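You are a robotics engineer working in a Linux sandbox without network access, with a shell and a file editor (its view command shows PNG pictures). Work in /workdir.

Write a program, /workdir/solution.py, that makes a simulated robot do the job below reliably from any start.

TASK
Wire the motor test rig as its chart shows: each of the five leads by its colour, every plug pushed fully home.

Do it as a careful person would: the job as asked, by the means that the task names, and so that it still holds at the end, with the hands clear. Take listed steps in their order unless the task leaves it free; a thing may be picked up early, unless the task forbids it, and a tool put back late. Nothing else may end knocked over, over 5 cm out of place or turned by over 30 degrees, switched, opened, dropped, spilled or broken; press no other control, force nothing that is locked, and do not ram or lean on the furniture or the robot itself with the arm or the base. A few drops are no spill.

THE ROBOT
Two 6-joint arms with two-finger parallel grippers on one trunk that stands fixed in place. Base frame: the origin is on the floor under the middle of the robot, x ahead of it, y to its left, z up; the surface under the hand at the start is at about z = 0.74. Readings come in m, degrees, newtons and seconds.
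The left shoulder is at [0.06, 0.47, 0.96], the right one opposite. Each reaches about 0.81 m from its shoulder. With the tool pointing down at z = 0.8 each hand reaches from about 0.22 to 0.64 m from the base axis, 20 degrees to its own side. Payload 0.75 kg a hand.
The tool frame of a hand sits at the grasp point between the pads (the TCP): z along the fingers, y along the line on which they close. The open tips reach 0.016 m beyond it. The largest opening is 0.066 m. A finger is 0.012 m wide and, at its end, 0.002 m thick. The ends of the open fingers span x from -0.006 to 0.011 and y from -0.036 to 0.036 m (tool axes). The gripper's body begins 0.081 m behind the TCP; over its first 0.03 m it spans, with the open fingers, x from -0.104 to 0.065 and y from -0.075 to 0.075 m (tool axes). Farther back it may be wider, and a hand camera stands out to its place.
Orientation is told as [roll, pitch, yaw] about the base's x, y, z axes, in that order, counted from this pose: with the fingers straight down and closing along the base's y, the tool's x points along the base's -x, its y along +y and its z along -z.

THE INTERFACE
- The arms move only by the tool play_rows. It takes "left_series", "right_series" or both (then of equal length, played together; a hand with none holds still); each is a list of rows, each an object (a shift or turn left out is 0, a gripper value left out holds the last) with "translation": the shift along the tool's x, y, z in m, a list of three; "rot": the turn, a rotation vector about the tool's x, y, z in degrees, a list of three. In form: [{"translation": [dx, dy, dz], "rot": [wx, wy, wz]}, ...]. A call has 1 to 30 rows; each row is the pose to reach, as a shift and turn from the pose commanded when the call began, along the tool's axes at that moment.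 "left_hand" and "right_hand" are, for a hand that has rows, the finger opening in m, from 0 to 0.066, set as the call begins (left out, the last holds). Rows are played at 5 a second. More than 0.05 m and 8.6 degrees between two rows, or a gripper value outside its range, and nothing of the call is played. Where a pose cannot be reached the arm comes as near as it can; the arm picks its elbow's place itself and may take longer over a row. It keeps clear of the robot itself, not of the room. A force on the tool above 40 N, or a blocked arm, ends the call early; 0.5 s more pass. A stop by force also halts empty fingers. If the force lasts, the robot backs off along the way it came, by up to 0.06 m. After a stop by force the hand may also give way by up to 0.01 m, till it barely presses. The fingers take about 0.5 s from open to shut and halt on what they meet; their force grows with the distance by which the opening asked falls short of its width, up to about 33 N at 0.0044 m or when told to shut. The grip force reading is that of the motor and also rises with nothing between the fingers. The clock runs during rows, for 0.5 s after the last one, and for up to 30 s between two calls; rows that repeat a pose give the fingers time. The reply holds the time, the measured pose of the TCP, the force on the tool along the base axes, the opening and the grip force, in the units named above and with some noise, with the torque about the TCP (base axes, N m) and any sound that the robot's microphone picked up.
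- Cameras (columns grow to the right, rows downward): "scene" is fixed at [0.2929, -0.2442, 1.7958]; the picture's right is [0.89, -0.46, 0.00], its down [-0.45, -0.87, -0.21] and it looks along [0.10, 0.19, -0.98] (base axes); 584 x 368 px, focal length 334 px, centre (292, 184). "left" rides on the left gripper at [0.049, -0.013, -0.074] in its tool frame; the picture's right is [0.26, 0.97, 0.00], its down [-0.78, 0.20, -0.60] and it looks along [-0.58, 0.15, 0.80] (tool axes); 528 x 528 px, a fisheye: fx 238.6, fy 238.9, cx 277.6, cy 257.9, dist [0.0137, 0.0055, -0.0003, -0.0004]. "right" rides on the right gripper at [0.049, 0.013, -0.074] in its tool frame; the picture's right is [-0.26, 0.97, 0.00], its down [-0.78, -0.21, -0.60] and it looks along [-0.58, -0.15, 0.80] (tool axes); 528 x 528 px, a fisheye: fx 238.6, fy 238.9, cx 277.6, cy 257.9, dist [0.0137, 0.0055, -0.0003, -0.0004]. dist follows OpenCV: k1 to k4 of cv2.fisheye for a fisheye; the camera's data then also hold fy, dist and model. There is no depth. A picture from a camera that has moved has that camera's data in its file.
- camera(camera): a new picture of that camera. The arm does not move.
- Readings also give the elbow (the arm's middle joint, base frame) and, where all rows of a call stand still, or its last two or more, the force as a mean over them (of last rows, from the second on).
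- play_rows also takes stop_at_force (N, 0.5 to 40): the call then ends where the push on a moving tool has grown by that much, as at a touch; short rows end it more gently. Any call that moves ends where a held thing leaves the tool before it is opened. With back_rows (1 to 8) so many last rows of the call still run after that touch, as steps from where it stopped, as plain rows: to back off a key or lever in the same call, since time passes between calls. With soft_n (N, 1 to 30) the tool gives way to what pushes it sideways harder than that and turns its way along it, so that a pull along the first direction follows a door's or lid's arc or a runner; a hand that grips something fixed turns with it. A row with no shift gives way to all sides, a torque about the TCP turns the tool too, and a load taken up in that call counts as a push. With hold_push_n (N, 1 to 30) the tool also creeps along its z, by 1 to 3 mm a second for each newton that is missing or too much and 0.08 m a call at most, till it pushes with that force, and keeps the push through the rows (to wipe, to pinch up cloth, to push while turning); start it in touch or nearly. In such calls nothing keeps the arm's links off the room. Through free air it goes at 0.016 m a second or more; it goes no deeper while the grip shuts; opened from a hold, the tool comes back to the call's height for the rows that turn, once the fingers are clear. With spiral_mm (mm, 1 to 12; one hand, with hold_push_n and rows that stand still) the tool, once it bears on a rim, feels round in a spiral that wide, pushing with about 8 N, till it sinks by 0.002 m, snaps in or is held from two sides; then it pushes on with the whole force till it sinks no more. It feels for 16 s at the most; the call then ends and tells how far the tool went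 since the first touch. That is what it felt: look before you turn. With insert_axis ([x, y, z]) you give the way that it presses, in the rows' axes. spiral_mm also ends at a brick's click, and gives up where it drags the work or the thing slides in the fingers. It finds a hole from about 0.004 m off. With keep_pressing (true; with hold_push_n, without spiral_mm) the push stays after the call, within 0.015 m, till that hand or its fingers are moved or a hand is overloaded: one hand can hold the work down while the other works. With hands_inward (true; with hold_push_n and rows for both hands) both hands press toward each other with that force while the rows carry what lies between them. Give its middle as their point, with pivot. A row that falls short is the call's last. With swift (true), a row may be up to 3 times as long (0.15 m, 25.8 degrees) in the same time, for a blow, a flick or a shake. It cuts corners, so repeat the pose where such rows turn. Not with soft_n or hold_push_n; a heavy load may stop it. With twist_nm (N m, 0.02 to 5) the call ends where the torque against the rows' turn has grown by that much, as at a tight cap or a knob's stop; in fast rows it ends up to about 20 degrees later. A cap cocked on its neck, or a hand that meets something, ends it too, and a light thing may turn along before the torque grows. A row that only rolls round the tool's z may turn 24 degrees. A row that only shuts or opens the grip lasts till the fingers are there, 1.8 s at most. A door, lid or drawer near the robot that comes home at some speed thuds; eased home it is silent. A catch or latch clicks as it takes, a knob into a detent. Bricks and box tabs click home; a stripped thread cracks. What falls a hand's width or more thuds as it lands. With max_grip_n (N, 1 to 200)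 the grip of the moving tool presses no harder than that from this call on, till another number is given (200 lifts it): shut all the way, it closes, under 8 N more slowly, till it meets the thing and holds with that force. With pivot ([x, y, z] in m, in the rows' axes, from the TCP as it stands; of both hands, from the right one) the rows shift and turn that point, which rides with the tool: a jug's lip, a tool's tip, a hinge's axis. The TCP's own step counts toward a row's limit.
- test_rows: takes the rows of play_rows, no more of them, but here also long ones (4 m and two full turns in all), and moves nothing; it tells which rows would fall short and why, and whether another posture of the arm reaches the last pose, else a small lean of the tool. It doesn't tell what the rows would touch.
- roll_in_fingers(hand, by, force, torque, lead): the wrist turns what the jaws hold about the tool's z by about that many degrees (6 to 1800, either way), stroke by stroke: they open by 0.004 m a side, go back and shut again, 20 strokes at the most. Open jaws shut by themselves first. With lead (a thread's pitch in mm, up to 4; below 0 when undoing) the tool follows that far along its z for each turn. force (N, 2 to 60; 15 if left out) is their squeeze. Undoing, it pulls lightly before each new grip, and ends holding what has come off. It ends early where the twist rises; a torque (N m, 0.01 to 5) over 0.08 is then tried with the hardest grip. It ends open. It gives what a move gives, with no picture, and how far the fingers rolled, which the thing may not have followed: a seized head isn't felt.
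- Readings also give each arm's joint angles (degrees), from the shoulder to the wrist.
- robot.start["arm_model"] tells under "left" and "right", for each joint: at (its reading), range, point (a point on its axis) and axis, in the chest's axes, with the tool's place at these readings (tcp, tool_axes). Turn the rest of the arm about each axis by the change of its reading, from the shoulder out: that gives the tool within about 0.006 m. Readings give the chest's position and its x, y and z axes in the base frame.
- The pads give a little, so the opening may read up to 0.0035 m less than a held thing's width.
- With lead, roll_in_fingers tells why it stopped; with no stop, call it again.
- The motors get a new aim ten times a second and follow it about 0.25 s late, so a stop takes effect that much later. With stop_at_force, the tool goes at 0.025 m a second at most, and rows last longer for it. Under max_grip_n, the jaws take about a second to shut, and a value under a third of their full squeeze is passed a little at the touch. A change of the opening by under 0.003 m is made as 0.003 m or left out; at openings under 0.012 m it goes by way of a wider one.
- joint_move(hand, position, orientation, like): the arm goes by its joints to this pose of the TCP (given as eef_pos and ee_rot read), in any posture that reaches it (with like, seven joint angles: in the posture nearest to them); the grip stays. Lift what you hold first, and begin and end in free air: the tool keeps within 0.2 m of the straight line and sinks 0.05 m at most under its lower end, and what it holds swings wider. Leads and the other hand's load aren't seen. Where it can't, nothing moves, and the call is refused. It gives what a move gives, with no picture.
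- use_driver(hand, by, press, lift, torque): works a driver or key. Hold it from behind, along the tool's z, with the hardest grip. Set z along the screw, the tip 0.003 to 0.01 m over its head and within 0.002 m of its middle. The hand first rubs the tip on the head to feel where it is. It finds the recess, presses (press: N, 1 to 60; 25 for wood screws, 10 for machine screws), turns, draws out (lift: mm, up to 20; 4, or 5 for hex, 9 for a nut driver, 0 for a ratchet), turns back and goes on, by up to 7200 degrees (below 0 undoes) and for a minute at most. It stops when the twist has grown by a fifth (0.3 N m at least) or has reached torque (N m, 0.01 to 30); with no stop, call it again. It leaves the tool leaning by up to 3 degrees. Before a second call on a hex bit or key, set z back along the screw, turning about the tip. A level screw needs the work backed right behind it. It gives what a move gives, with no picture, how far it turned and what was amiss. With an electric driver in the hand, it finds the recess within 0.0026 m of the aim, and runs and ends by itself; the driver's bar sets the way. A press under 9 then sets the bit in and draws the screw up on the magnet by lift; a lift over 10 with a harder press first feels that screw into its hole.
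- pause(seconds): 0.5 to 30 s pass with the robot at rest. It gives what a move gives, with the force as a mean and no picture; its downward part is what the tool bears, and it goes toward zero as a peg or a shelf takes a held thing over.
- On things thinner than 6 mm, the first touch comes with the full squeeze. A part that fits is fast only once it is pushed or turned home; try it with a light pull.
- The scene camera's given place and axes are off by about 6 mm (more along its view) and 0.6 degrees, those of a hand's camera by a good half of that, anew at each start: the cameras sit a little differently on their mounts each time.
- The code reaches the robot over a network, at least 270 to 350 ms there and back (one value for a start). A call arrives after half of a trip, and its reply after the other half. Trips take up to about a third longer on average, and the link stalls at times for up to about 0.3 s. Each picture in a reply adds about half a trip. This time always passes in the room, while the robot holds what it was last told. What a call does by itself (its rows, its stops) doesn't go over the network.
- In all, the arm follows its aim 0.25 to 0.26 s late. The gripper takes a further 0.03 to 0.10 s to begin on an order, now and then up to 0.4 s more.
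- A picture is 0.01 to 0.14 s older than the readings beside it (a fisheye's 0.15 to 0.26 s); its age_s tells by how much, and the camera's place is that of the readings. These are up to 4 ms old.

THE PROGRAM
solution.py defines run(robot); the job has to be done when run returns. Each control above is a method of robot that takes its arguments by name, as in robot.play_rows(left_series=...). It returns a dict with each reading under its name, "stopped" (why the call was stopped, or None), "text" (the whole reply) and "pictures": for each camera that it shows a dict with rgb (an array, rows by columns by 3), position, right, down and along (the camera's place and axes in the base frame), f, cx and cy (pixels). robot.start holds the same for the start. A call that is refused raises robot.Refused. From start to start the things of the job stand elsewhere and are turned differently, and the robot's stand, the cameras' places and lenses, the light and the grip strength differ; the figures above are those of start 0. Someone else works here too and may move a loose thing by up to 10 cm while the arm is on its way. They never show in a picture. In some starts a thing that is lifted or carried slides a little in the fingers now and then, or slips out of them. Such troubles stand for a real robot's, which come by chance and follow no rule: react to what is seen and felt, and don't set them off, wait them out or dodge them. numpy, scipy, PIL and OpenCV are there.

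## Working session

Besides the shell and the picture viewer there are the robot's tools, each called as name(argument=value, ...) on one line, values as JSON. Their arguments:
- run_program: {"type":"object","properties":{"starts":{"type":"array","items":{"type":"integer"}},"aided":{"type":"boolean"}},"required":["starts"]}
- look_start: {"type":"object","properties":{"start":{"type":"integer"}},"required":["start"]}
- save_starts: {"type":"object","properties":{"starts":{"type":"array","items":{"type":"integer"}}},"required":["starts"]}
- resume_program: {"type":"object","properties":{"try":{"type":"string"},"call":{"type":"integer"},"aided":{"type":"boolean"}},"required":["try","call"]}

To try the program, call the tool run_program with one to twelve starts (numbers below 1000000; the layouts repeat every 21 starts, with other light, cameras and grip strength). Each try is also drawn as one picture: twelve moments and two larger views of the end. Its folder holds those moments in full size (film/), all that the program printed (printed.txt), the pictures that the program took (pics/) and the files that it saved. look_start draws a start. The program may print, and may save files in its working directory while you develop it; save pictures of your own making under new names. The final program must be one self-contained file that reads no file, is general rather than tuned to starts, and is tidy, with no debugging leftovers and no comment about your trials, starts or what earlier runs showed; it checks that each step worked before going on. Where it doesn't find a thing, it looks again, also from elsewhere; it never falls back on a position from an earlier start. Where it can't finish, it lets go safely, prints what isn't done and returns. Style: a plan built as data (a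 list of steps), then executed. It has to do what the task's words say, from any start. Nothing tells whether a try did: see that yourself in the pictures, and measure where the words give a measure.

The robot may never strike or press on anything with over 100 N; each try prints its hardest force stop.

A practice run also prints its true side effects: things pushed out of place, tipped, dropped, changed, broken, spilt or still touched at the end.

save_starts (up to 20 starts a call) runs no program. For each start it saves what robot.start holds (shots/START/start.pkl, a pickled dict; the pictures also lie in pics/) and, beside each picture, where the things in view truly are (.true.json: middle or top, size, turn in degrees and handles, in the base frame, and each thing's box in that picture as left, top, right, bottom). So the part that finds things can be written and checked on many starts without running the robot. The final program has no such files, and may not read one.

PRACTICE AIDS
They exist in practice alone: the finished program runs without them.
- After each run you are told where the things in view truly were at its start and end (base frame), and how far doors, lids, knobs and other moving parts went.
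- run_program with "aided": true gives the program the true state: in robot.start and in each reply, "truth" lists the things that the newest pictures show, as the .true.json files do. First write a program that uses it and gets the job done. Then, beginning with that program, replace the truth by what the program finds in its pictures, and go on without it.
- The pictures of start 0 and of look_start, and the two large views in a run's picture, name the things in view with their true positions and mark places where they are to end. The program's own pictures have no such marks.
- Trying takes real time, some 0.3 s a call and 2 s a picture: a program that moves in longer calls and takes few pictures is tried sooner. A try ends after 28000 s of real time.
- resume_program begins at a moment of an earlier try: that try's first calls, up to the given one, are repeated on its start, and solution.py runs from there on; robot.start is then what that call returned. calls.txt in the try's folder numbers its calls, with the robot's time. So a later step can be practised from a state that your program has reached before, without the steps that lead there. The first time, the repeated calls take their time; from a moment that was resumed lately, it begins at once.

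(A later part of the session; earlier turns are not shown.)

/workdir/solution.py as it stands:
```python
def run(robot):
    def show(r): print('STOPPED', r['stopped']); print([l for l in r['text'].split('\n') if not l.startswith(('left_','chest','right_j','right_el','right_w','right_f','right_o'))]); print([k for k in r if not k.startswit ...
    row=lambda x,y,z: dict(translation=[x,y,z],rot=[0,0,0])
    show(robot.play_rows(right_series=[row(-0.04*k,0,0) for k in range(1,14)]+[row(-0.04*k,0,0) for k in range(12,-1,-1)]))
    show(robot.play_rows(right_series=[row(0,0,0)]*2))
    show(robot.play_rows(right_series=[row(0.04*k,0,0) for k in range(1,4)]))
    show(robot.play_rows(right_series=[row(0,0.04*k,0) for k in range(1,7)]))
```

View /workdir/v/a.png

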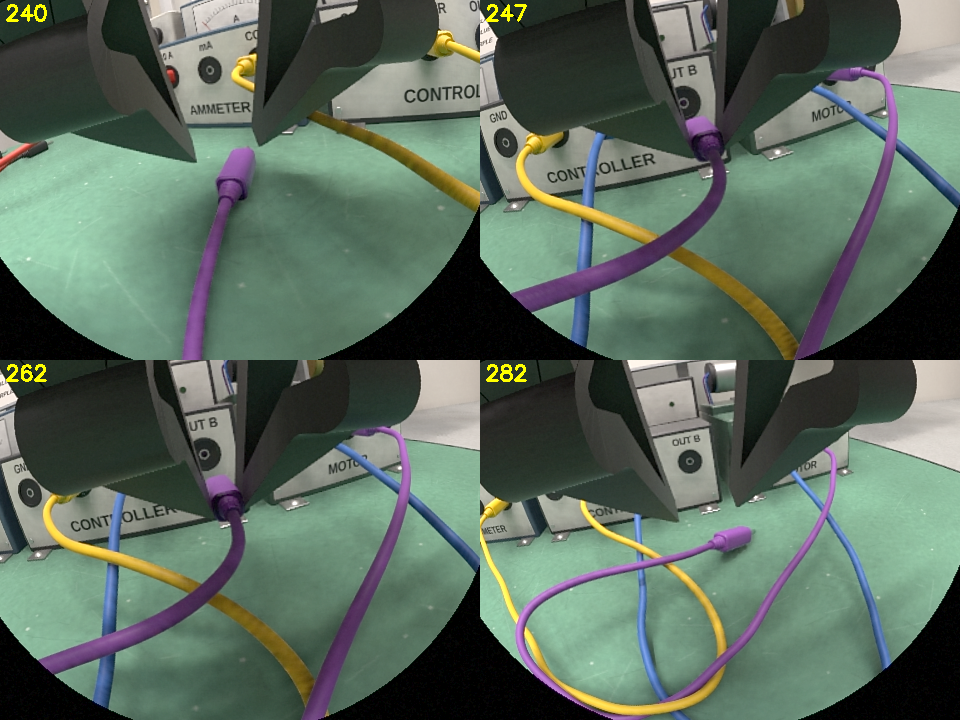

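```bash
cd /workdir/dev; ls; wc -l parts/*; cat mk.sh; cat ed.py
```

```text
__pycache__
b2.sh
ba.pkl
ba.py
bench.pkl
bench.py
brief.sh
core.py
e50.py
e51.py
ed.py
edit1.py
edit2.py
edit3.py
exp6.py
exp7.py
fing.py
geo.py
inhand.pkl
kinfit.py
lay.pkl
lib.py
lk.py
loc.pkl
logger.py
mk.sh
mos.npy
parts
parts_v1
parts_v2
parts_v3
parts_v4
push.py
push2.py
rigs.pkl
scale.py
seat.pkl
sh.py
showb.py
spy.py
stiff.py
t1.py
t10.py
t11.py
t12.py
t13.py
t14.py
t15.py
t16.py
t17.py
t18.py
t19.py
t2.py
t20.py
t21.py
t22.py
t23.py
t24.py
t25.py
t26.py
t27.py
t28.py
t29.py
t3.py
t30.py
t31.py
t32.py
t33.py
t34.py
t35.py
t36.py
t37.py
t38.py
t39.py
t4.py
t40.py
t41.py
t5.py
t6.py
t7.py
t8.py
t9.py
t_cal.py
   36 parts/00_head.py
  135 parts/10_geometry.py
   84 parts/20_kinematics.py
  245 parts/30_calibration.py
  282 parts/35_plugs.py
   56 parts/37_leads.py
  197 parts/40_arm.py
  651 parts/50_job.py
 1686 total
#!/bin/bash
cd /workdir/dev; cat parts/*.py > ../solution.py
[ "$1" = final ] || cat logger.py >> ../solution.py
python -m py_compile ../solution.py && wc -l ../solution.py; rm -rf ../__pycache__
class F:
    def __init__(s,name):
        import glob; s.f=name if name.endswith('.py') else glob.glob(f'/workdir/dev/parts/{name}*')[0]; s.s=open(s.f).read()
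    def rep(s,a,b,n=1):
        assert s.s.count(a)==n,(a,s.s.count(a)); s.s=s.s.replace(a,b); return s
    def between(s,a,b,new):
        assert s.s.count(a)==1,(a,s.s.count(a)); i=s.s.index(a); j=s.s.index(b,i); s.s=s.s[:i]+new+s.s[j:]; return s
    def __enter__(s): return s
    def __exit__(s,t,*a):
        if t is None: open(s.f,'w').write(s.s)
```

```bash
cd /workdir/dev; cat parts/00_head* parts/10_geometry* parts/20_kinematics*
```

```text
"""Wire the motor test rig: five leads, ten plugs, thirteen sockets in a row.

Everything is reckoned in the rig's frame: the origin lies on the mat under the middle of the
face plates, x points into the rig, y to the left and z up. The hand cameras find that frame
and, with each picture of the rig, calibrate the soft arms against it.
"""
from collections import Counter, namedtuple
from itertools import product

import cv2
import numpy as np
from scipy.ndimage import gaussian_filter, map_coordinates
from scipy.spatial.transform import Rotation

HANDS = ("left", "right")
SIDE = {"left": 1, "right": -1}

# The chart: which two sockets each lead joins.
CHART = {"red": ("SUPPLY PLUS", "AMMETER 10 A"),
         "yellow": ("AMMETER COM", "CONTROLLER POWER"),
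         "black": ("SUPPLY MINUS", "CONTROLLER GND"),
         "blue": ("CONTROLLER OUT A", "MOTOR A"),
         "purple": ("CONTROLLER OUT B", "MOTOR B")}

# The rig's front, from left to right.
SOCKETS = ("SUPPLY EARTH", "SUPPLY MINUS", "SUPPLY PLUS", "AMMETER 10 A", "AMMETER mA", "AMMETER COM",
           "CONTROLLER GND", "CONTROLLER POWER", "CONTROLLER OUT A", "CONTROLLER OUT B",
           "MOTOR A", "MOTOR B", "MOTOR TACHO")
SOCKETS_OF = {colour: sorted(map(SOCKETS.index, names)) for colour, names in CHART.items()}
WIRING = {socket: colour for colour, sockets in SOCKETS_OF.items() for socket in sockets}
SOCKET_Y = (303 - np.array([0, 48, 96, 163, 207, 251, 316, 360, 404, 448, 514, 560, 606])) / 1000
SOCKET_X, SOCKET_Z, SOCKET_RADIUS = -0.0009, 0.048, 0.0107
HOLE_Z, RED_SOCKET = 0.0484, 2
FRAMED_PLATES = ((0.1623, 0.0297), (0.0084, -0.1664), (-0.1877, -0.3262))
PLATE_Z = (0.005, 0.0741)


# ---------------------------------------------------------------- geometry

def turn(rotvec):
    return cv2.Rodrigues(np.asarray(rotvec, float))[0]


def turn_of(matrix):
    return Rotation.from_matrix(matrix).as_rotvec()


def about_x(angle):
    c, s = np.cos(angle), np.sin(angle)
    return np.array([[1, 0, 0], [0, c, -s], [0, s, c]])


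def about_y(angle):
    c, s = np.cos(angle), np.sin(angle)
    return np.array([[c, 0, s], [0, 1, 0], [-s, 0, c]])


def about_z(angle):
    c, s = np.cos(angle), np.sin(angle)
    return np.array([[c, -s, 0], [s, c, 0], [0, 0, 1.0]])


def unit(vectors):
    return vectors / (np.linalg.norm(vectors, axis=-1, keepdims=True) + 1e-12)


def wrap(angle):
    return (angle + np.pi) % (2 * np.pi) - np.pi


class Pose:
    """A place p and axes R (as columns)."""

    def __init__(self, p, R):
        self.p, self.R = np.asarray(p, float), R

    def __matmul__(self, other):
        return Pose(self.p + self.R @ other.p, self.R @ other.R)

    def inverse(self):
        return Pose(-self.R.T @ self.p, self.R.T)

    def apply(self, points):
        return self.p + np.asarray(points) @ self.R.T

    def shifted(self, shift):
        return Pose(self.p + shift, self.R)

    def nudged(self, step):
        """Shifted by step[:3] and turned about its own place by the rotation vector step[3:]."""
        return Pose(self.p + step[:3], turn(step[3:6]) @ self.R)

    def step_to(self, other):
        return np.r_[other.p - self.p, turn_of(other.R @ self.R.T)]


class View:
    """A picture, its lens and the pose of its camera."""

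    def __init__(self, picture, pose=None):
        self.picture, self.rgb = picture, picture["rgb"]
        self.focal = np.array([picture["f"], picture.get("fy", picture["f"])])
        self.centre = np.array([picture["cx"], picture["cy"]])
        self.dist = picture.get("dist")
        if pose is None:
            u, _, vt = np.linalg.svd(np.array([picture["right"], picture["down"], picture["along"]]).T)
            pose = Pose(picture["position"], u @ vt)
        self.pose = pose

    def at(self, pose):
        return View(self.picture, pose)

    def project(self, points):
        q = (np.asarray(points) - self.pose.p) @ self.pose.R
        if self.dist is None:
            return q[..., :2] / np.maximum(q[..., 2:], 1e-3) * self.focal + self.centre
        radius = np.hypot(q[..., 0], q[..., 1]) + 1e-12
        angle = np.arctan2(radius, q[..., 2])
        k, a2 = self.dist, angle * angle
        bent = angle * (1 + a2 * (k[0] + a2 * (k[1] + a2 * (k[2] + a2 * k[3]))))
        return q[..., :2] * (bent / radius)[..., None] * self.focal + self.centre

    def covers(self, pixels):
        size = np.array(self.rgb.shape[1::-1])
        inside = np.all((pixels > 3) & (pixels < size - 4), axis=-1)
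        if self.dist is None:
            return inside
        return inside & (np.linalg.norm(pixels - self.centre, axis=-1) < 1.1 * self.focal[0])


def sample(image, pixels):
    pixels = pixels.astype(np.float32)
    return cv2.remap(image, pixels[..., 0], pixels[..., 1], cv2.INTER_LINEAR)


Outline = namedtuple("Outline", "points along lighter")


def find_edges(view, image, outline, reach):
    """Seek a dark-to-light edge within reach pixels of each outline point: found, pixel, normal."""
    pixels = view.project(outline.points)
    tangent = unit(view.project(outline.points + 1e-4 * unit(outline.along)) - pixels)
    normal = np.stack([-tangent[:, 1], tangent[:, 0]], 1)
    spread = ((view.project(outline.points + 1e-4 * unit(outline.lighter)) - pixels) * normal).sum(1)
    normal *= np.where(spread < 0, -1, 1)[:, None]
    offsets = np.arange(-reach - 1.5, reach + 1.6, 0.5)
    probes = (pixels[:, None, None] + offsets[None, :, None, None] * normal[:, None, None]
              + np.array([-1, 0, 1])[None, None, :, None] * tangent[:, None, None])
    profile = map_coordinates(image, [probes[..., 1], probes[..., 0]], order=1).mean(2)
    contrast = (profile[:, 4:] - profile[:, :-4]) / (profile[:, 4:] + profile[:, :-4] + 12)
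    slope, offsets = profile[:, 3:-1] - profile[:, 1:-3], offsets[2:-2]
    best = 1 + np.argmax((slope * (contrast > 0.1) * (1 - 0.4 * (offsets / reach) ** 2))[:, 1:-1], 1)
    rows = np.arange(len(pixels))
    before, peak, after = (slope[rows, best + k] for k in (-1, 0, 1))
    offset = offsets[best] + 0.5 * np.clip(0.5 * (before - after) / np.minimum(before - 2 * peak + after, -1e-3), -1, 1)
    found = ((contrast[rows, best] > 0.1) & (peak >= np.maximum(before, after))
             & (np.abs(spread) > 0.045) & view.covers(pixels))
    return found, pixels + offset[:, None] * normal, normal


def robust_fit(residuals, start, mean, prior, scale, rounds=4):
    """Gauss-Newton with Cauchy weights and a Gaussian prior: estimate, data's information, residuals."""
    x = np.array(start, float)
    for _ in range(rounds):
        r = residuals(x)
        jacobian = np.stack([(residuals(x + 1e-6 * e) - r) / 1e-6 for e in np.eye(len(x))], 1)
        weighted = jacobian.T / (scale ** 2 + r ** 2)
        information = weighted @ jacobian
        x = x - np.linalg.solve(information + prior, weighted @ r + prior @ (x - mean))
    return x, information, residuals(x)


# ---------------------------------------------------------------- the arms' kinematics

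DOWN = np.diag([-1.0, 1.0, -1.0])
UPPER_ARM, FOREARM, HAND_LENGTH = np.array([0.0595, 0, 0.3]), 0.3, 0.1997
STIFFNESS = np.array([60, 190, 200, 34, 90, 6.0])
JOINT_RANGE = np.radians([[-170, 170], [-100, 67], [5, 172], [-165, 165], [0, 122], [-168, 168]])


def tool_axes(yaw, tilt, roll=0.0):
    """Fingers leaning forward by tilt, rolled about the forward line, which heads along yaw (radians)."""
    return about_z(yaw) @ about_x(roll) @ about_y(-tilt) @ DOWN


def shoulder_of(hand):
    return np.array([0.06, 0.47 * SIDE[hand], 0.96])


def linkage(hand, q):
    """The tool's pose in the base frame, and a point on each joint's axis and its direction."""
    sign, shoulder = -SIDE[hand], shoulder_of(hand)
    waist = about_z(sign * q[0])
    elbow = shoulder + waist @ about_y(q[1]) @ UPPER_ARM
    forearm = waist @ about_y(q[1] + q[2]) @ about_z(sign * q[3])
    wrist = elbow + FOREARM * forearm[:, 2]
    R = forearm @ about_y(q[4]) @ about_z(sign * q[5])
    points = np.array([shoulder, shoulder, elbow, wrist, wrist, wrist])
    axes = np.array([[0, 0, sign], waist[:, 1], waist[:, 1], sign * forearm[:, 2], forearm[:, 1], sign * R[:, 2]])
    return Pose(wrist + HAND_LENGTH * R[:, 2], R), points, axes


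def forward(hand, q):
    return linkage(hand, q)[0]


def jacobian(hand, q):
    pose, points, axes = linkage(hand, q)
    return np.vstack([np.cross(axes, pose.p - points).T, axes.T])


def gravity_load(hand, q):
    """Roughly the torque (N m) that the arm's weight puts on each joint."""
    pose, points, axes = linkage(hand, q)
    weights = (((points[1] + points[2]) / 2, 7.8, 2), ((points[2] + points[3]) / 2, 6.9, 3),
               (pose.apply([-0.01, 0, -0.11]), 7.8, 6))
    load = np.zeros(6)
    for centre, weight, joints in weights:
        lever = centre - points[:joints]
        load[:joints] += weight * (axes[:joints, 1] * lever[:, 0] - axes[:joints, 0] * lever[:, 1])
    return load


def wrist_of(hand, q):
    """The wrist's centre, from the shoulder."""
    return linkage(hand, q)[1][3] - shoulder_of(hand)


def reach_for(hand, wrist):
    """The first three joint angles that put the wrist there, elbow up; stretched if it is too far."""
    upper = np.linalg.norm(UPPER_ARM)
    span = np.clip(np.linalg.norm(wrist), 0.05, upper + FOREARM - 1e-6)
    azimuth, lean = np.arctan2(wrist[1], wrist[0]), np.arctan2(np.hypot(wrist[0], wrist[1]), wrist[2])
    first = lean - np.arccos((upper ** 2 + span ** 2 - FOREARM ** 2) / (2 * upper * span))
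    first -= np.arctan2(UPPER_ARM[0], UPPER_ARM[2])
    second = lean + np.arccos((FOREARM ** 2 + span ** 2 - upper ** 2) / (2 * FOREARM * span))
    return np.array([-SIDE[hand] * azimuth, first, second - first])


def inverse(hand, pose):
    """Joint angles for a tool pose in the base frame."""
    sign, arm = -SIDE[hand], reach_for(hand, pose.p - HAND_LENGTH * pose.R[:, 2] - shoulder_of(hand))
    M = (about_z(sign * arm[0]) @ about_y(arm[1] + arm[2])).T @ pose.R
    return np.r_[arm, sign * np.arctan2(M[1, 2], M[0, 2]), np.arccos(np.clip(M[2, 2], -1, 1)),
                 sign * np.arctan2(M[2, 1], -M[2, 0])]


def within_range(q):
    return bool(np.all((q > JOINT_RANGE[:, 0]) & (q < JOINT_RANGE[:, 1])))


def read_pose(reply, hand):
    angles = Rotation.from_euler("xyz", reply[hand + "_ee_rot"], degrees=True)
    return Pose(reply[hand + "_eef_pos"], angles.as_matrix() @ DOWN)
```

```bash
cd /workdir/dev; cat parts/40_arm*; cat logger.py
```

```text
# ---------------------------------------------------------------- moving an arm

class Setback(Exception):
    """A step didn't work out this time."""


class Halted(Setback):
    """A move was refused, or ended before its last row."""


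# Corners of the gripper in the tool frame, and the rig's tiers, the chart and a shelf as boxes in the rig's frame.
GRIPPER = np.array([[x, side * y, z] for side in (1, -1) for x, y, z in (
    (-0.104, 0.028, -0.081), (-0.104, 0.028, -0.14), (-0.06, 0.028, -0.081), (-0.035, 0.075, -0.081),
    (0.045, 0.075, -0.081), (0.068, 0.03, -0.068), (0.085, 0.03, -0.11), (0.022, 0.045, -0.035),
    (-0.005, 0.025, -0.03), (-0.008, 0.04, -0.06))])
OBSTACLES = np.array([[[-1, -1, -1], [1, 1, 0]], [[0, -0.335, 0], [1, 0.335, 0.078]], [[0.045, -0.335, 0], [1, 0.335, 0.14]],
                      [[0.15, -1, 0], [1, 1, 1]], [[-0.02, -1, 0.3], [1, -0.2, 1]]])
TRAVEL_HEIGHT = 0.1
WAIST_TORQUE = 7.0  # N m; under more the soft waist trails so far that the arm counts as blocked


def clearance(tool):
    points = tool.apply(GRIPPER)[:, None]
    return np.maximum(OBSTACLES[:, 0] - points, points - OBSTACLES[:, 1]).max(2).min()


class Arm:
    """One arm, moved by true tool poses in the rig's frame, with its sag and friction made up for."""

    def __init__(self, robot, hand, calibration):
        self.robot, self.hand, self.calibration = robot, hand, calibration
        self.load = None  # the plug in the fingers, with its pose in the tool frame
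        self.snapped = False
        self.aim_high = 0.0  # by how much this hand's pins have found the holes above where it aimed
        self.note(robot.start)
        self.given_mount = read_pose(robot.start, hand).inverse() @ View(robot.start["pictures"][hand]).pose
        self.mount = self.given_mount
        self.lag_error = np.zeros((2, 6))
        self.command, self.in_step = self.q, False

    def note(self, reply):
        self.q = inverse(self.hand, read_pose(reply, self.hand))
        self.opening = reply[self.hand + "_opening"]
        self.snapped |= "snap" in reply["text"]

    def call(self, control, **arguments):
        try:
            reply = control(**arguments)
        except self.robot.Refused as refusal:
            raise Halted(f"refused: {refusal}") from refusal
        self.note(reply)
        if reply["stopped"]:
            self.command, self.in_step = self.q - self.lags(self.q).mean(0), False
            raise Halted(reply["stopped"])

    @property
    def pose(self):
        return self.calibration.pose(self.hand, self.q)

    def joints(self, pose):
        return self.calibration.joints(self.hand, pose)

    def lags(self, q):
        """By how much each joint rests beyond its command after turning up (row 0) or down (row 1)."""
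        shoulder = 0.2 + 0.26 * gravity_load(self.hand, q)[1]
        usual = [[-0.12, 0.25, -0.05, -0.2, -0.22, -0.2], [0.2, shoulder, 0.8, 0.35, 0.32, 0.2]]
        return np.radians(usual) + self.lag_error

    def jump(self, pose):
        """Go by the robot's own joint move, after which the commanded pose is known exactly."""
        q = self.joints(pose)
        command = q - self.lags(q).mean(0)
        aim = forward(self.hand, command)
        angles = Rotation.from_matrix(aim.R @ DOWN).as_euler("xyz", degrees=True)
        self.call(self.robot.joint_move, hand=self.hand, position=aim.p.tolist(), orientation=angles.tolist(),
                  like=np.insert(np.degrees(command), 2, 0).tolist())
        self.command, self.in_step = command, True

    def play(self, commands, opening=None):
        """Play joint commands as rows; long steps between them are split."""
        series, last = [], self.command
        for command in commands:
            step = forward(self.hand, last).step_to(forward(self.hand, command))
            parts = 1 + int(max(np.linalg.norm(step[:3]) / 0.043, np.linalg.norm(step[3:]) / 0.13))
            series += list(np.linspace(last, command, parts + 1)[1:])
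            last = command
        fingers = {} if opening is None else {self.hand + "_hand": opening}
        for first in range(0, len(series), 30):
            here, batch = forward(self.hand, self.command).inverse(), series[first:first + 30]
            steps = [here @ forward(self.hand, command) for command in batch]
            rows = [{"translation": s.p.tolist(), "rot": np.degrees(turn_of(s.R)).tolist()} for s in steps]
            self.call(self.robot.play_rows, **{self.hand + "_series": rows}, **fingers)
            self.command = batch[-1]

    def follow(self, path, opening=None):
        """Lead the joints through these readings."""
        start, lag, last, commands = self.q, self.q - self.command, self.q, []
        heading = np.zeros(6)
        for q in path:
            moving = np.abs(q - last) > np.radians(0.03)
            heading, last = np.where(moving, np.sign(q - last), heading), np.where(moving, q, last)
            up, down = self.lags(q)
            commands.append(q - np.where(heading > 0, up, np.where(heading < 0, down, lag)))
        self.play(commands + commands[-1:], opening)
        return start, heading

    def strain(self, pose):
        """How awkward a pose is for this arm: 0 is easy, infinity out of reach or too near something."""
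        if clearance(pose) < 0.004:
            return np.inf
        q = self.joints(pose)
        span, bend = np.linalg.norm(wrist_of(self.hand, q)), np.degrees(q[4])
        if span > 0.587 or bend < 11 or not within_range(q):
            return np.inf
        return (max(span - 0.55, 0) / 0.025) ** 2 + (max(24 - bend, 0) / 9) ** 2

    def line(self, start, goal, stride):
        step = start.step_to(goal)
        count = 1 + int(max(np.linalg.norm(step[:3]) / stride, np.linalg.norm(step[3:]) / (5 * stride)))
        return [self.joints(start.nudged(step * k / count)) for k in range(1, count + 1)]

    def transit(self, start, goal):
        """The wrist goes straight and turns joint by joint; the path arches if the hand would dip."""
        first, last = self.joints(start), self.joints(goal)
        count = 2 + int(max(np.linalg.norm(goal.p - start.p) / 0.028, np.abs(last - first).max() / 0.11))
        eased = (1 - np.cos(np.linspace(0, np.pi, count + 1)[1:])) / 2
        near, far = wrist_of(self.hand, first), wrist_of(self.hand, last)
        room, height = min(0.02, clearance(start), clearance(goal)), min(start.p[2], goal.p[2], TRAVEL_HEIGHT)
        for arch in (0, 0.015, 0.03, 0.05, 0.08):
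            bulge = np.array([-0.7 * arch, 0, arch])
            path = [np.r_[reach_for(self.hand, near + t * (far - near) + np.sin(np.pi * t) * bulge),
                          (first + t * (last - first))[3:]] for t in eased]
            poses = [self.calibration.pose(self.hand, q) for q in path]
            if all(clearance(pose) > room - 0.002 and pose.p[2] > height - 0.008 for pose in poses):
                break
        return path

    def travel(self, pose, opening=None):
        """Go up, across over the plugs and leads, and down to a pose."""
        if not self.in_step:
            self.glide(self.pose.shifted([0, 0, max(TRAVEL_HEIGHT + 0.02 - self.pose.p[2], 0)]), stride=0.02)
            self.jump(self.pose.shifted([-0.01, 0, 0.01]))
        here = self.pose
        start, goal = (end.shifted([0, 0, max(TRAVEL_HEIGHT - end.p[2], 0)]) for end in (here, pose))
        self.follow(self.line(here, start, 0.02) + self.transit(start, goal) + self.line(goal, pose, 0.012), opening)

    def glide(self, *poses, stride=0.008, opening=None):
        """Go through these poses on straight lines."""
        return self.follow([q for ends in zip((self.pose,) + poses, poses) for q in self.line(*ends, stride)], opening)

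    def settle(self, pose):
        """Glide to a pose in free air, and learn how the joints lag."""
        start, heading = self.glide(pose, stride=0.004)
        surprise = (self.q - self.command - self.lags(self.q)).clip(-0.006, 0.006)
        moved = (self.q - start) * heading > np.radians(0.15)
        self.lag_error += 0.5 * surprise * np.array([moved & (heading > 0), moved & (heading < 0)])
        self.lag_error = self.lag_error.clip(-0.02, 0.02)

    def press(self, pose, point, force, rows=3):
        """Aim at a pose with the joints wound up so that a point of the tool pushes along +x with this force.

        What the waist can't bear is pushed along the arm instead, and so partly sideways.
        """
        q = self.joints(pose)
        tool, push = forward(self.hand, q), self.calibration.base().R.T @ [force, 0, 0]
        lever = tool.apply(point) - shoulder_of(self.hand)
        torque = np.cross(lever, push)[2]
        push[1] += (np.clip(torque, -WAIST_TORQUE, WAIST_TORQUE) - torque) / lever[0]
        wrench = np.r_[push, np.cross(tool.R @ point, push)]
        up, down = self.lags(q)
        lag = np.where(self.joints(pose.shifted([0.002, 0, 0])) > q, up, down) if force else (up + down) / 2
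        command = q - lag + jacobian(self.hand, q).T @ wrench / STIFFNESS
        self.play([*np.linspace(self.command, command, rows + 1)[1:], command])

    def grip(self, opening):
        self.play([self.command] * 3, opening)

    def photograph(self):
        """A picture, and the joint readings at which it was taken."""
        view = View(self.robot.camera(camera=self.hand)["pictures"][self.hand])
        self.q = inverse(self.hand, view.pose @ self.given_mount.inverse())
        return view, self.q

    def look(self):
        """Take a picture, calibrate on the rig if it shows, and return the photo in the rig's frame."""
        view, q = self.photograph()
        self.sight(view, q)
        return Photo(view.at(self.pose @ self.mount), finger_mask(view.at(self.mount), self.opening))

    def sight(self, view, q):
        tool = self.calibration.modelled(self.hand, q)
        located = locate_by_rig(view.at(tool @ self.mount), tool, self.calibration.doubt(self.hand, q))
        if located:
            self.calibration.learn(self.hand, q, *located)
        return located is not None



# ---- development logger
import pickle as _pk, time as _time, sys as _sys, traceback as _tb
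_L = open('log.txt', 'w'); _S = dict(n=0, truth=None, clock=0, job=None, looks=[], pic=None, last=None); _CAP = 560
np.set_printoptions(precision=1, suppress=True, linewidth=200)
def _log(*a): print(f"{_S['n']:3d} {_S['clock']:5.0f}", *a, file=_L, flush=True)
def _pp(P): return f"{P.p*1000} y{np.degrees(heading(P)):.0f} p{np.degrees(np.arcsin(P.R[2,0])):.1f} r{np.degrees(np.arcsin(P.R[2,1])):.0f}"
class _Cap(Exception): pass
class _Spy:
    def __init__(s, r): s.r = r; s.start = r.start; s.Refused = r.Refused
    def __getattr__(s, k):
        def f(**kw):
            if _S['n'] >= _CAP: raise _Cap()
            r = getattr(s.r, k)(**kw); _S['n'] += 1; _S['clock'] = r.get('clock', _S['clock']); _S['last'] = r
            if 'truth' in r: _S['truth'] = r['truth']
            ex = [l for l in r['text'].split('\n') if not l.startswith(('left', 'right', 'chest', 'clock', 'head', 'taken', 'stops so'))]
            if ex: _log('      !!', ex)
            return r
        return f
def _wrap(owner, name, after, before=None):
    old = owner[name] if isinstance(owner, dict) else getattr(owner, name)
    def new(*a, **k):
        if before: before(*a, **k)
        r = old(*a, **k)
        if after: after(r, *a, **k)
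        return r
    if isinstance(owner, dict): owner[name] = new
    else: setattr(owner, name, new)
def _err(arm, pose):
    e = pose.step_to(arm.pose); F = np.array(_S['last'].get(arm.hand + '_mean force', _S['last'][arm.hand + '_contact_force']))
    return f"err {e[:3]*1000} {np.degrees(e[3:])} dq {' '.join('%.2f' % v for v in np.degrees(arm.q-arm.command))} F {F}"
def _looked(ph, arm):
    v = ph.view
    _S['looks'].append(dict(n=_S['n'], hand=arm.hand, pic={k: x for k, x in v.picture.items() if k != 'rgb'}, jpg=cv2.imencode('.png', v.rgb)[1], p=v.pose.p, R=v.pose.R, tp=arm.pose.p, tR=arm.pose.R, q=arm.q,
                            truth=_S['truth'], rig=arm.calibration.values[:4] + Calibration.RIG_GUESS, opening=arm.opening))
    t = [t for t in _S['truth'] or [] if 'plug' in t['name']]
    if t:
        t = min(t, key=lambda t: np.linalg.norm(arm.calibration.base().apply(t['centre']) - arm.pose.p))
        _log('      true', t['name'][:6], arm.calibration.base().apply(t['centre']) * 1000, t['centre'], t['yaw'] - 90, t['tilt'])
_wrap(Arm, 'look', _looked)
def _sight_before(arm, v, q): _S['before'] = arm.calibration.pose(arm.hand, q)
def _sight_after(r, arm, v, q):
    e = _S['before'].step_to(arm.calibration.pose(arm.hand, q)); _log('    sight', arm.hand, r, e[:3] * 1000, np.degrees(e[3:]))
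_wrap(Arm, 'sight', _sight_after, _sight_before)
_wrap(Arm, 'travel', lambda r, a, p, *x, **k: _log('  travel', a.hand, p.p * 1000, _err(a, p)))
_wrap(Arm, 'jump', lambda r, a, p, *x, **k: _log('  jump', a.hand, p.p * 1000, _err(a, p)))
_wrap(Arm, 'glide', lambda r, a, *p, **k: _log('  glide', p[-1].p * 1000, _err(a, p[-1])))
_wrap(Arm, 'press', lambda r, a, p, pt, f, **k: _log('  press', f, 'x', round(p.apply(pt)[0] * 1000, 1), 'tip', a.pose.apply(pt) * 1000, _err(a, p)))
_wrap(Arm, 'grip', lambda r, a, o, **k: _log('  grip', o, a.opening, a.pose.p * 1000))
_wrap(Job, 'look', lambda r, j, a, **k: r[1] and _log('    saw', *[f"{s.colour} {(s.pose.p*1000).round()} {np.degrees(heading(s.pose)):.0f} {s.score:.2f};" for s in r[1]]))
_wrap(Job, 'plug_in', None, lambda j, s: _log('PLUG_IN', s, j.open_sockets(s)))
_wrap(Job, 'search', None, lambda j, c, n: len(j.loose[c]) < n and _log('SEARCH', c, n))
_wrap(Job, 'lead_order', lambda r, j: _log('ORDER', *r))
_wrap(Job, 'inspect', lambda r, j, s: s not in j.confirmed and _log('UNCONFIRMED', s))
_wrap(Job, 'tug', lambda r, j, c, p: _log(' tugged'), lambda j, c, p: _log('TUG', c, p and _pp(p)))
_wrap(Job, 'trace', lambda r, j, c, p: (_log(' trace', len(r[0]), 'from', r[1][0] * 1000, 'sure', r[2].mean()), _S['looks'][-1].update(path=r[1], sure=r[2])))
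def _caught_after(r, v, c, p, o):
    if r: _log('  CAUGHT'); cv2.imwrite(f"caught{_S['n']}.png", v.rgb[..., ::-1])
_wrap(globals(), 'caught_lead', _caught_after)
_wrap(Job, 'reseat', None, lambda j, s: _log('RESEAT', WIRING[s], s))
_wrap(Job, 'pick', lambda r, j, a, *x, **k: _log(' picked', r and _pp(Pose([0, 0, 0], DOWN) @ a.load.pose)), lambda j, a, c, p, t, **k: _log(' pick', a.hand, c, _pp(p), 'tilt', round(np.degrees(t.tilt)), 'sw', round(np.degrees(t.swivel))))
_wrap(Job, 'pinch', lambda r, j, a, p, g: (_log('  pinch', r, _pp(p), np.array(g[2:]) * 1000), _S['looks'][-1].update(plug=(p.p, p.R))))
_wrap(Job, 'lay_down', None, lambda j, a, s: _log(' lay_down', _pp(s)))
_wrap(Job, 'probe', lambda r, j, a, s, roll, h: _log(' probe', r, h * 1000, a.hand, WIRING[s]))
_wrap(Job, 'insert', lambda r, *a: _log(' inserted'), lambda j, a, s: _log(' insert', s, 'y', SOCKET_Y[s], 'roll', np.degrees(j.best_roll(a, s, a.load.pose)[1]).round()))
_wrap(Job, 'recover', None, lambda j: _log('RECOVER', repr(_sys.exception())))
_wrap(globals(), 'fit_mount', lambda r, v, m, o: _log('mount', r and m.step_to(r) * 1000))
_wrap(globals(), 'pin_depth', lambda r, v, s: _log('    depth', s, r and round(r * 1000, 1)))
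_wrap(globals(), 'entry_over', lambda r, *a: r and _log('  entry', r * 1000))
_wrap(globals(), 'plug_from_close', lambda r, ph, c, g: _log('  close', r and _pp(r), 'from', _pp(g)))
_wrap(Job, 'find_again', lambda r, *a: r[1] is None and _log('  moved'))
def _held_after(r, v, c, g, o):
    d = g.inverse() @ r[0]; _log('    held', _pp(d), 'tip', (d.apply([PIN_TIP, 0, 0]) - [PIN_TIP, 0, 0]) * 1000, round(r[1], 2), o)
    _S['looks'][-1].update(colour=c, anchor=(g.p, g.R), held=(r[0].p, r[0].R))
_wrap(globals(), 'fit_held_plug', _held_after)
def _loaded(r, a, p, pt, f, **k):
    if f not in _PEEK: return
    sn = a.snapped; v, q = a.photograph(); t = a.pose
    loc = locate_by_rig(v.at(t @ a.mount), t, np.diag(np.r_[[0.002] * 3, [0.015] * 3] ** 2))
    if loc:
        e, d = p.step_to(loc[0]), t.step_to(loc[0]); _log('    peek', a.hand, f, sn, 'vs aim', e[:3] * 1000, np.degrees(e[3:]), 'vs read', d[:3] * 1000, np.degrees(d[3:]))
_PEEK = (8, 12, 15, 18)
_wrap(Arm, 'press', _loaded)
def _force(j, c):
    if _S['force'] and c in ('red', 'purple') and (c, len(j.open_sockets(c))) not in _S: _S[c, len(j.open_sockets(c))] = 1; j.failed[c] = 2
_wrap(Job, 'plug_in', None, _force)
_run = run
def run(robot):
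    t = _time.time(); _S['force'] = any(abs(robot.start['left_eef_pos'][0] - v[0]) + abs(robot.start['left_eef_pos'][1] - v[1]) < 0.002 for v in [[0.2736, 0.0935], [0.3141, 0.1616], [0.3657, 0.2006]])
    try: _run(_Spy(robot))
    except _Cap: print('CAPPED')
    finally:
        _log('real', round(_time.time() - t), 'cpu', round(_time.process_time())); _pk.dump(_S['looks'], open('looks.pkl', 'wb'))
```

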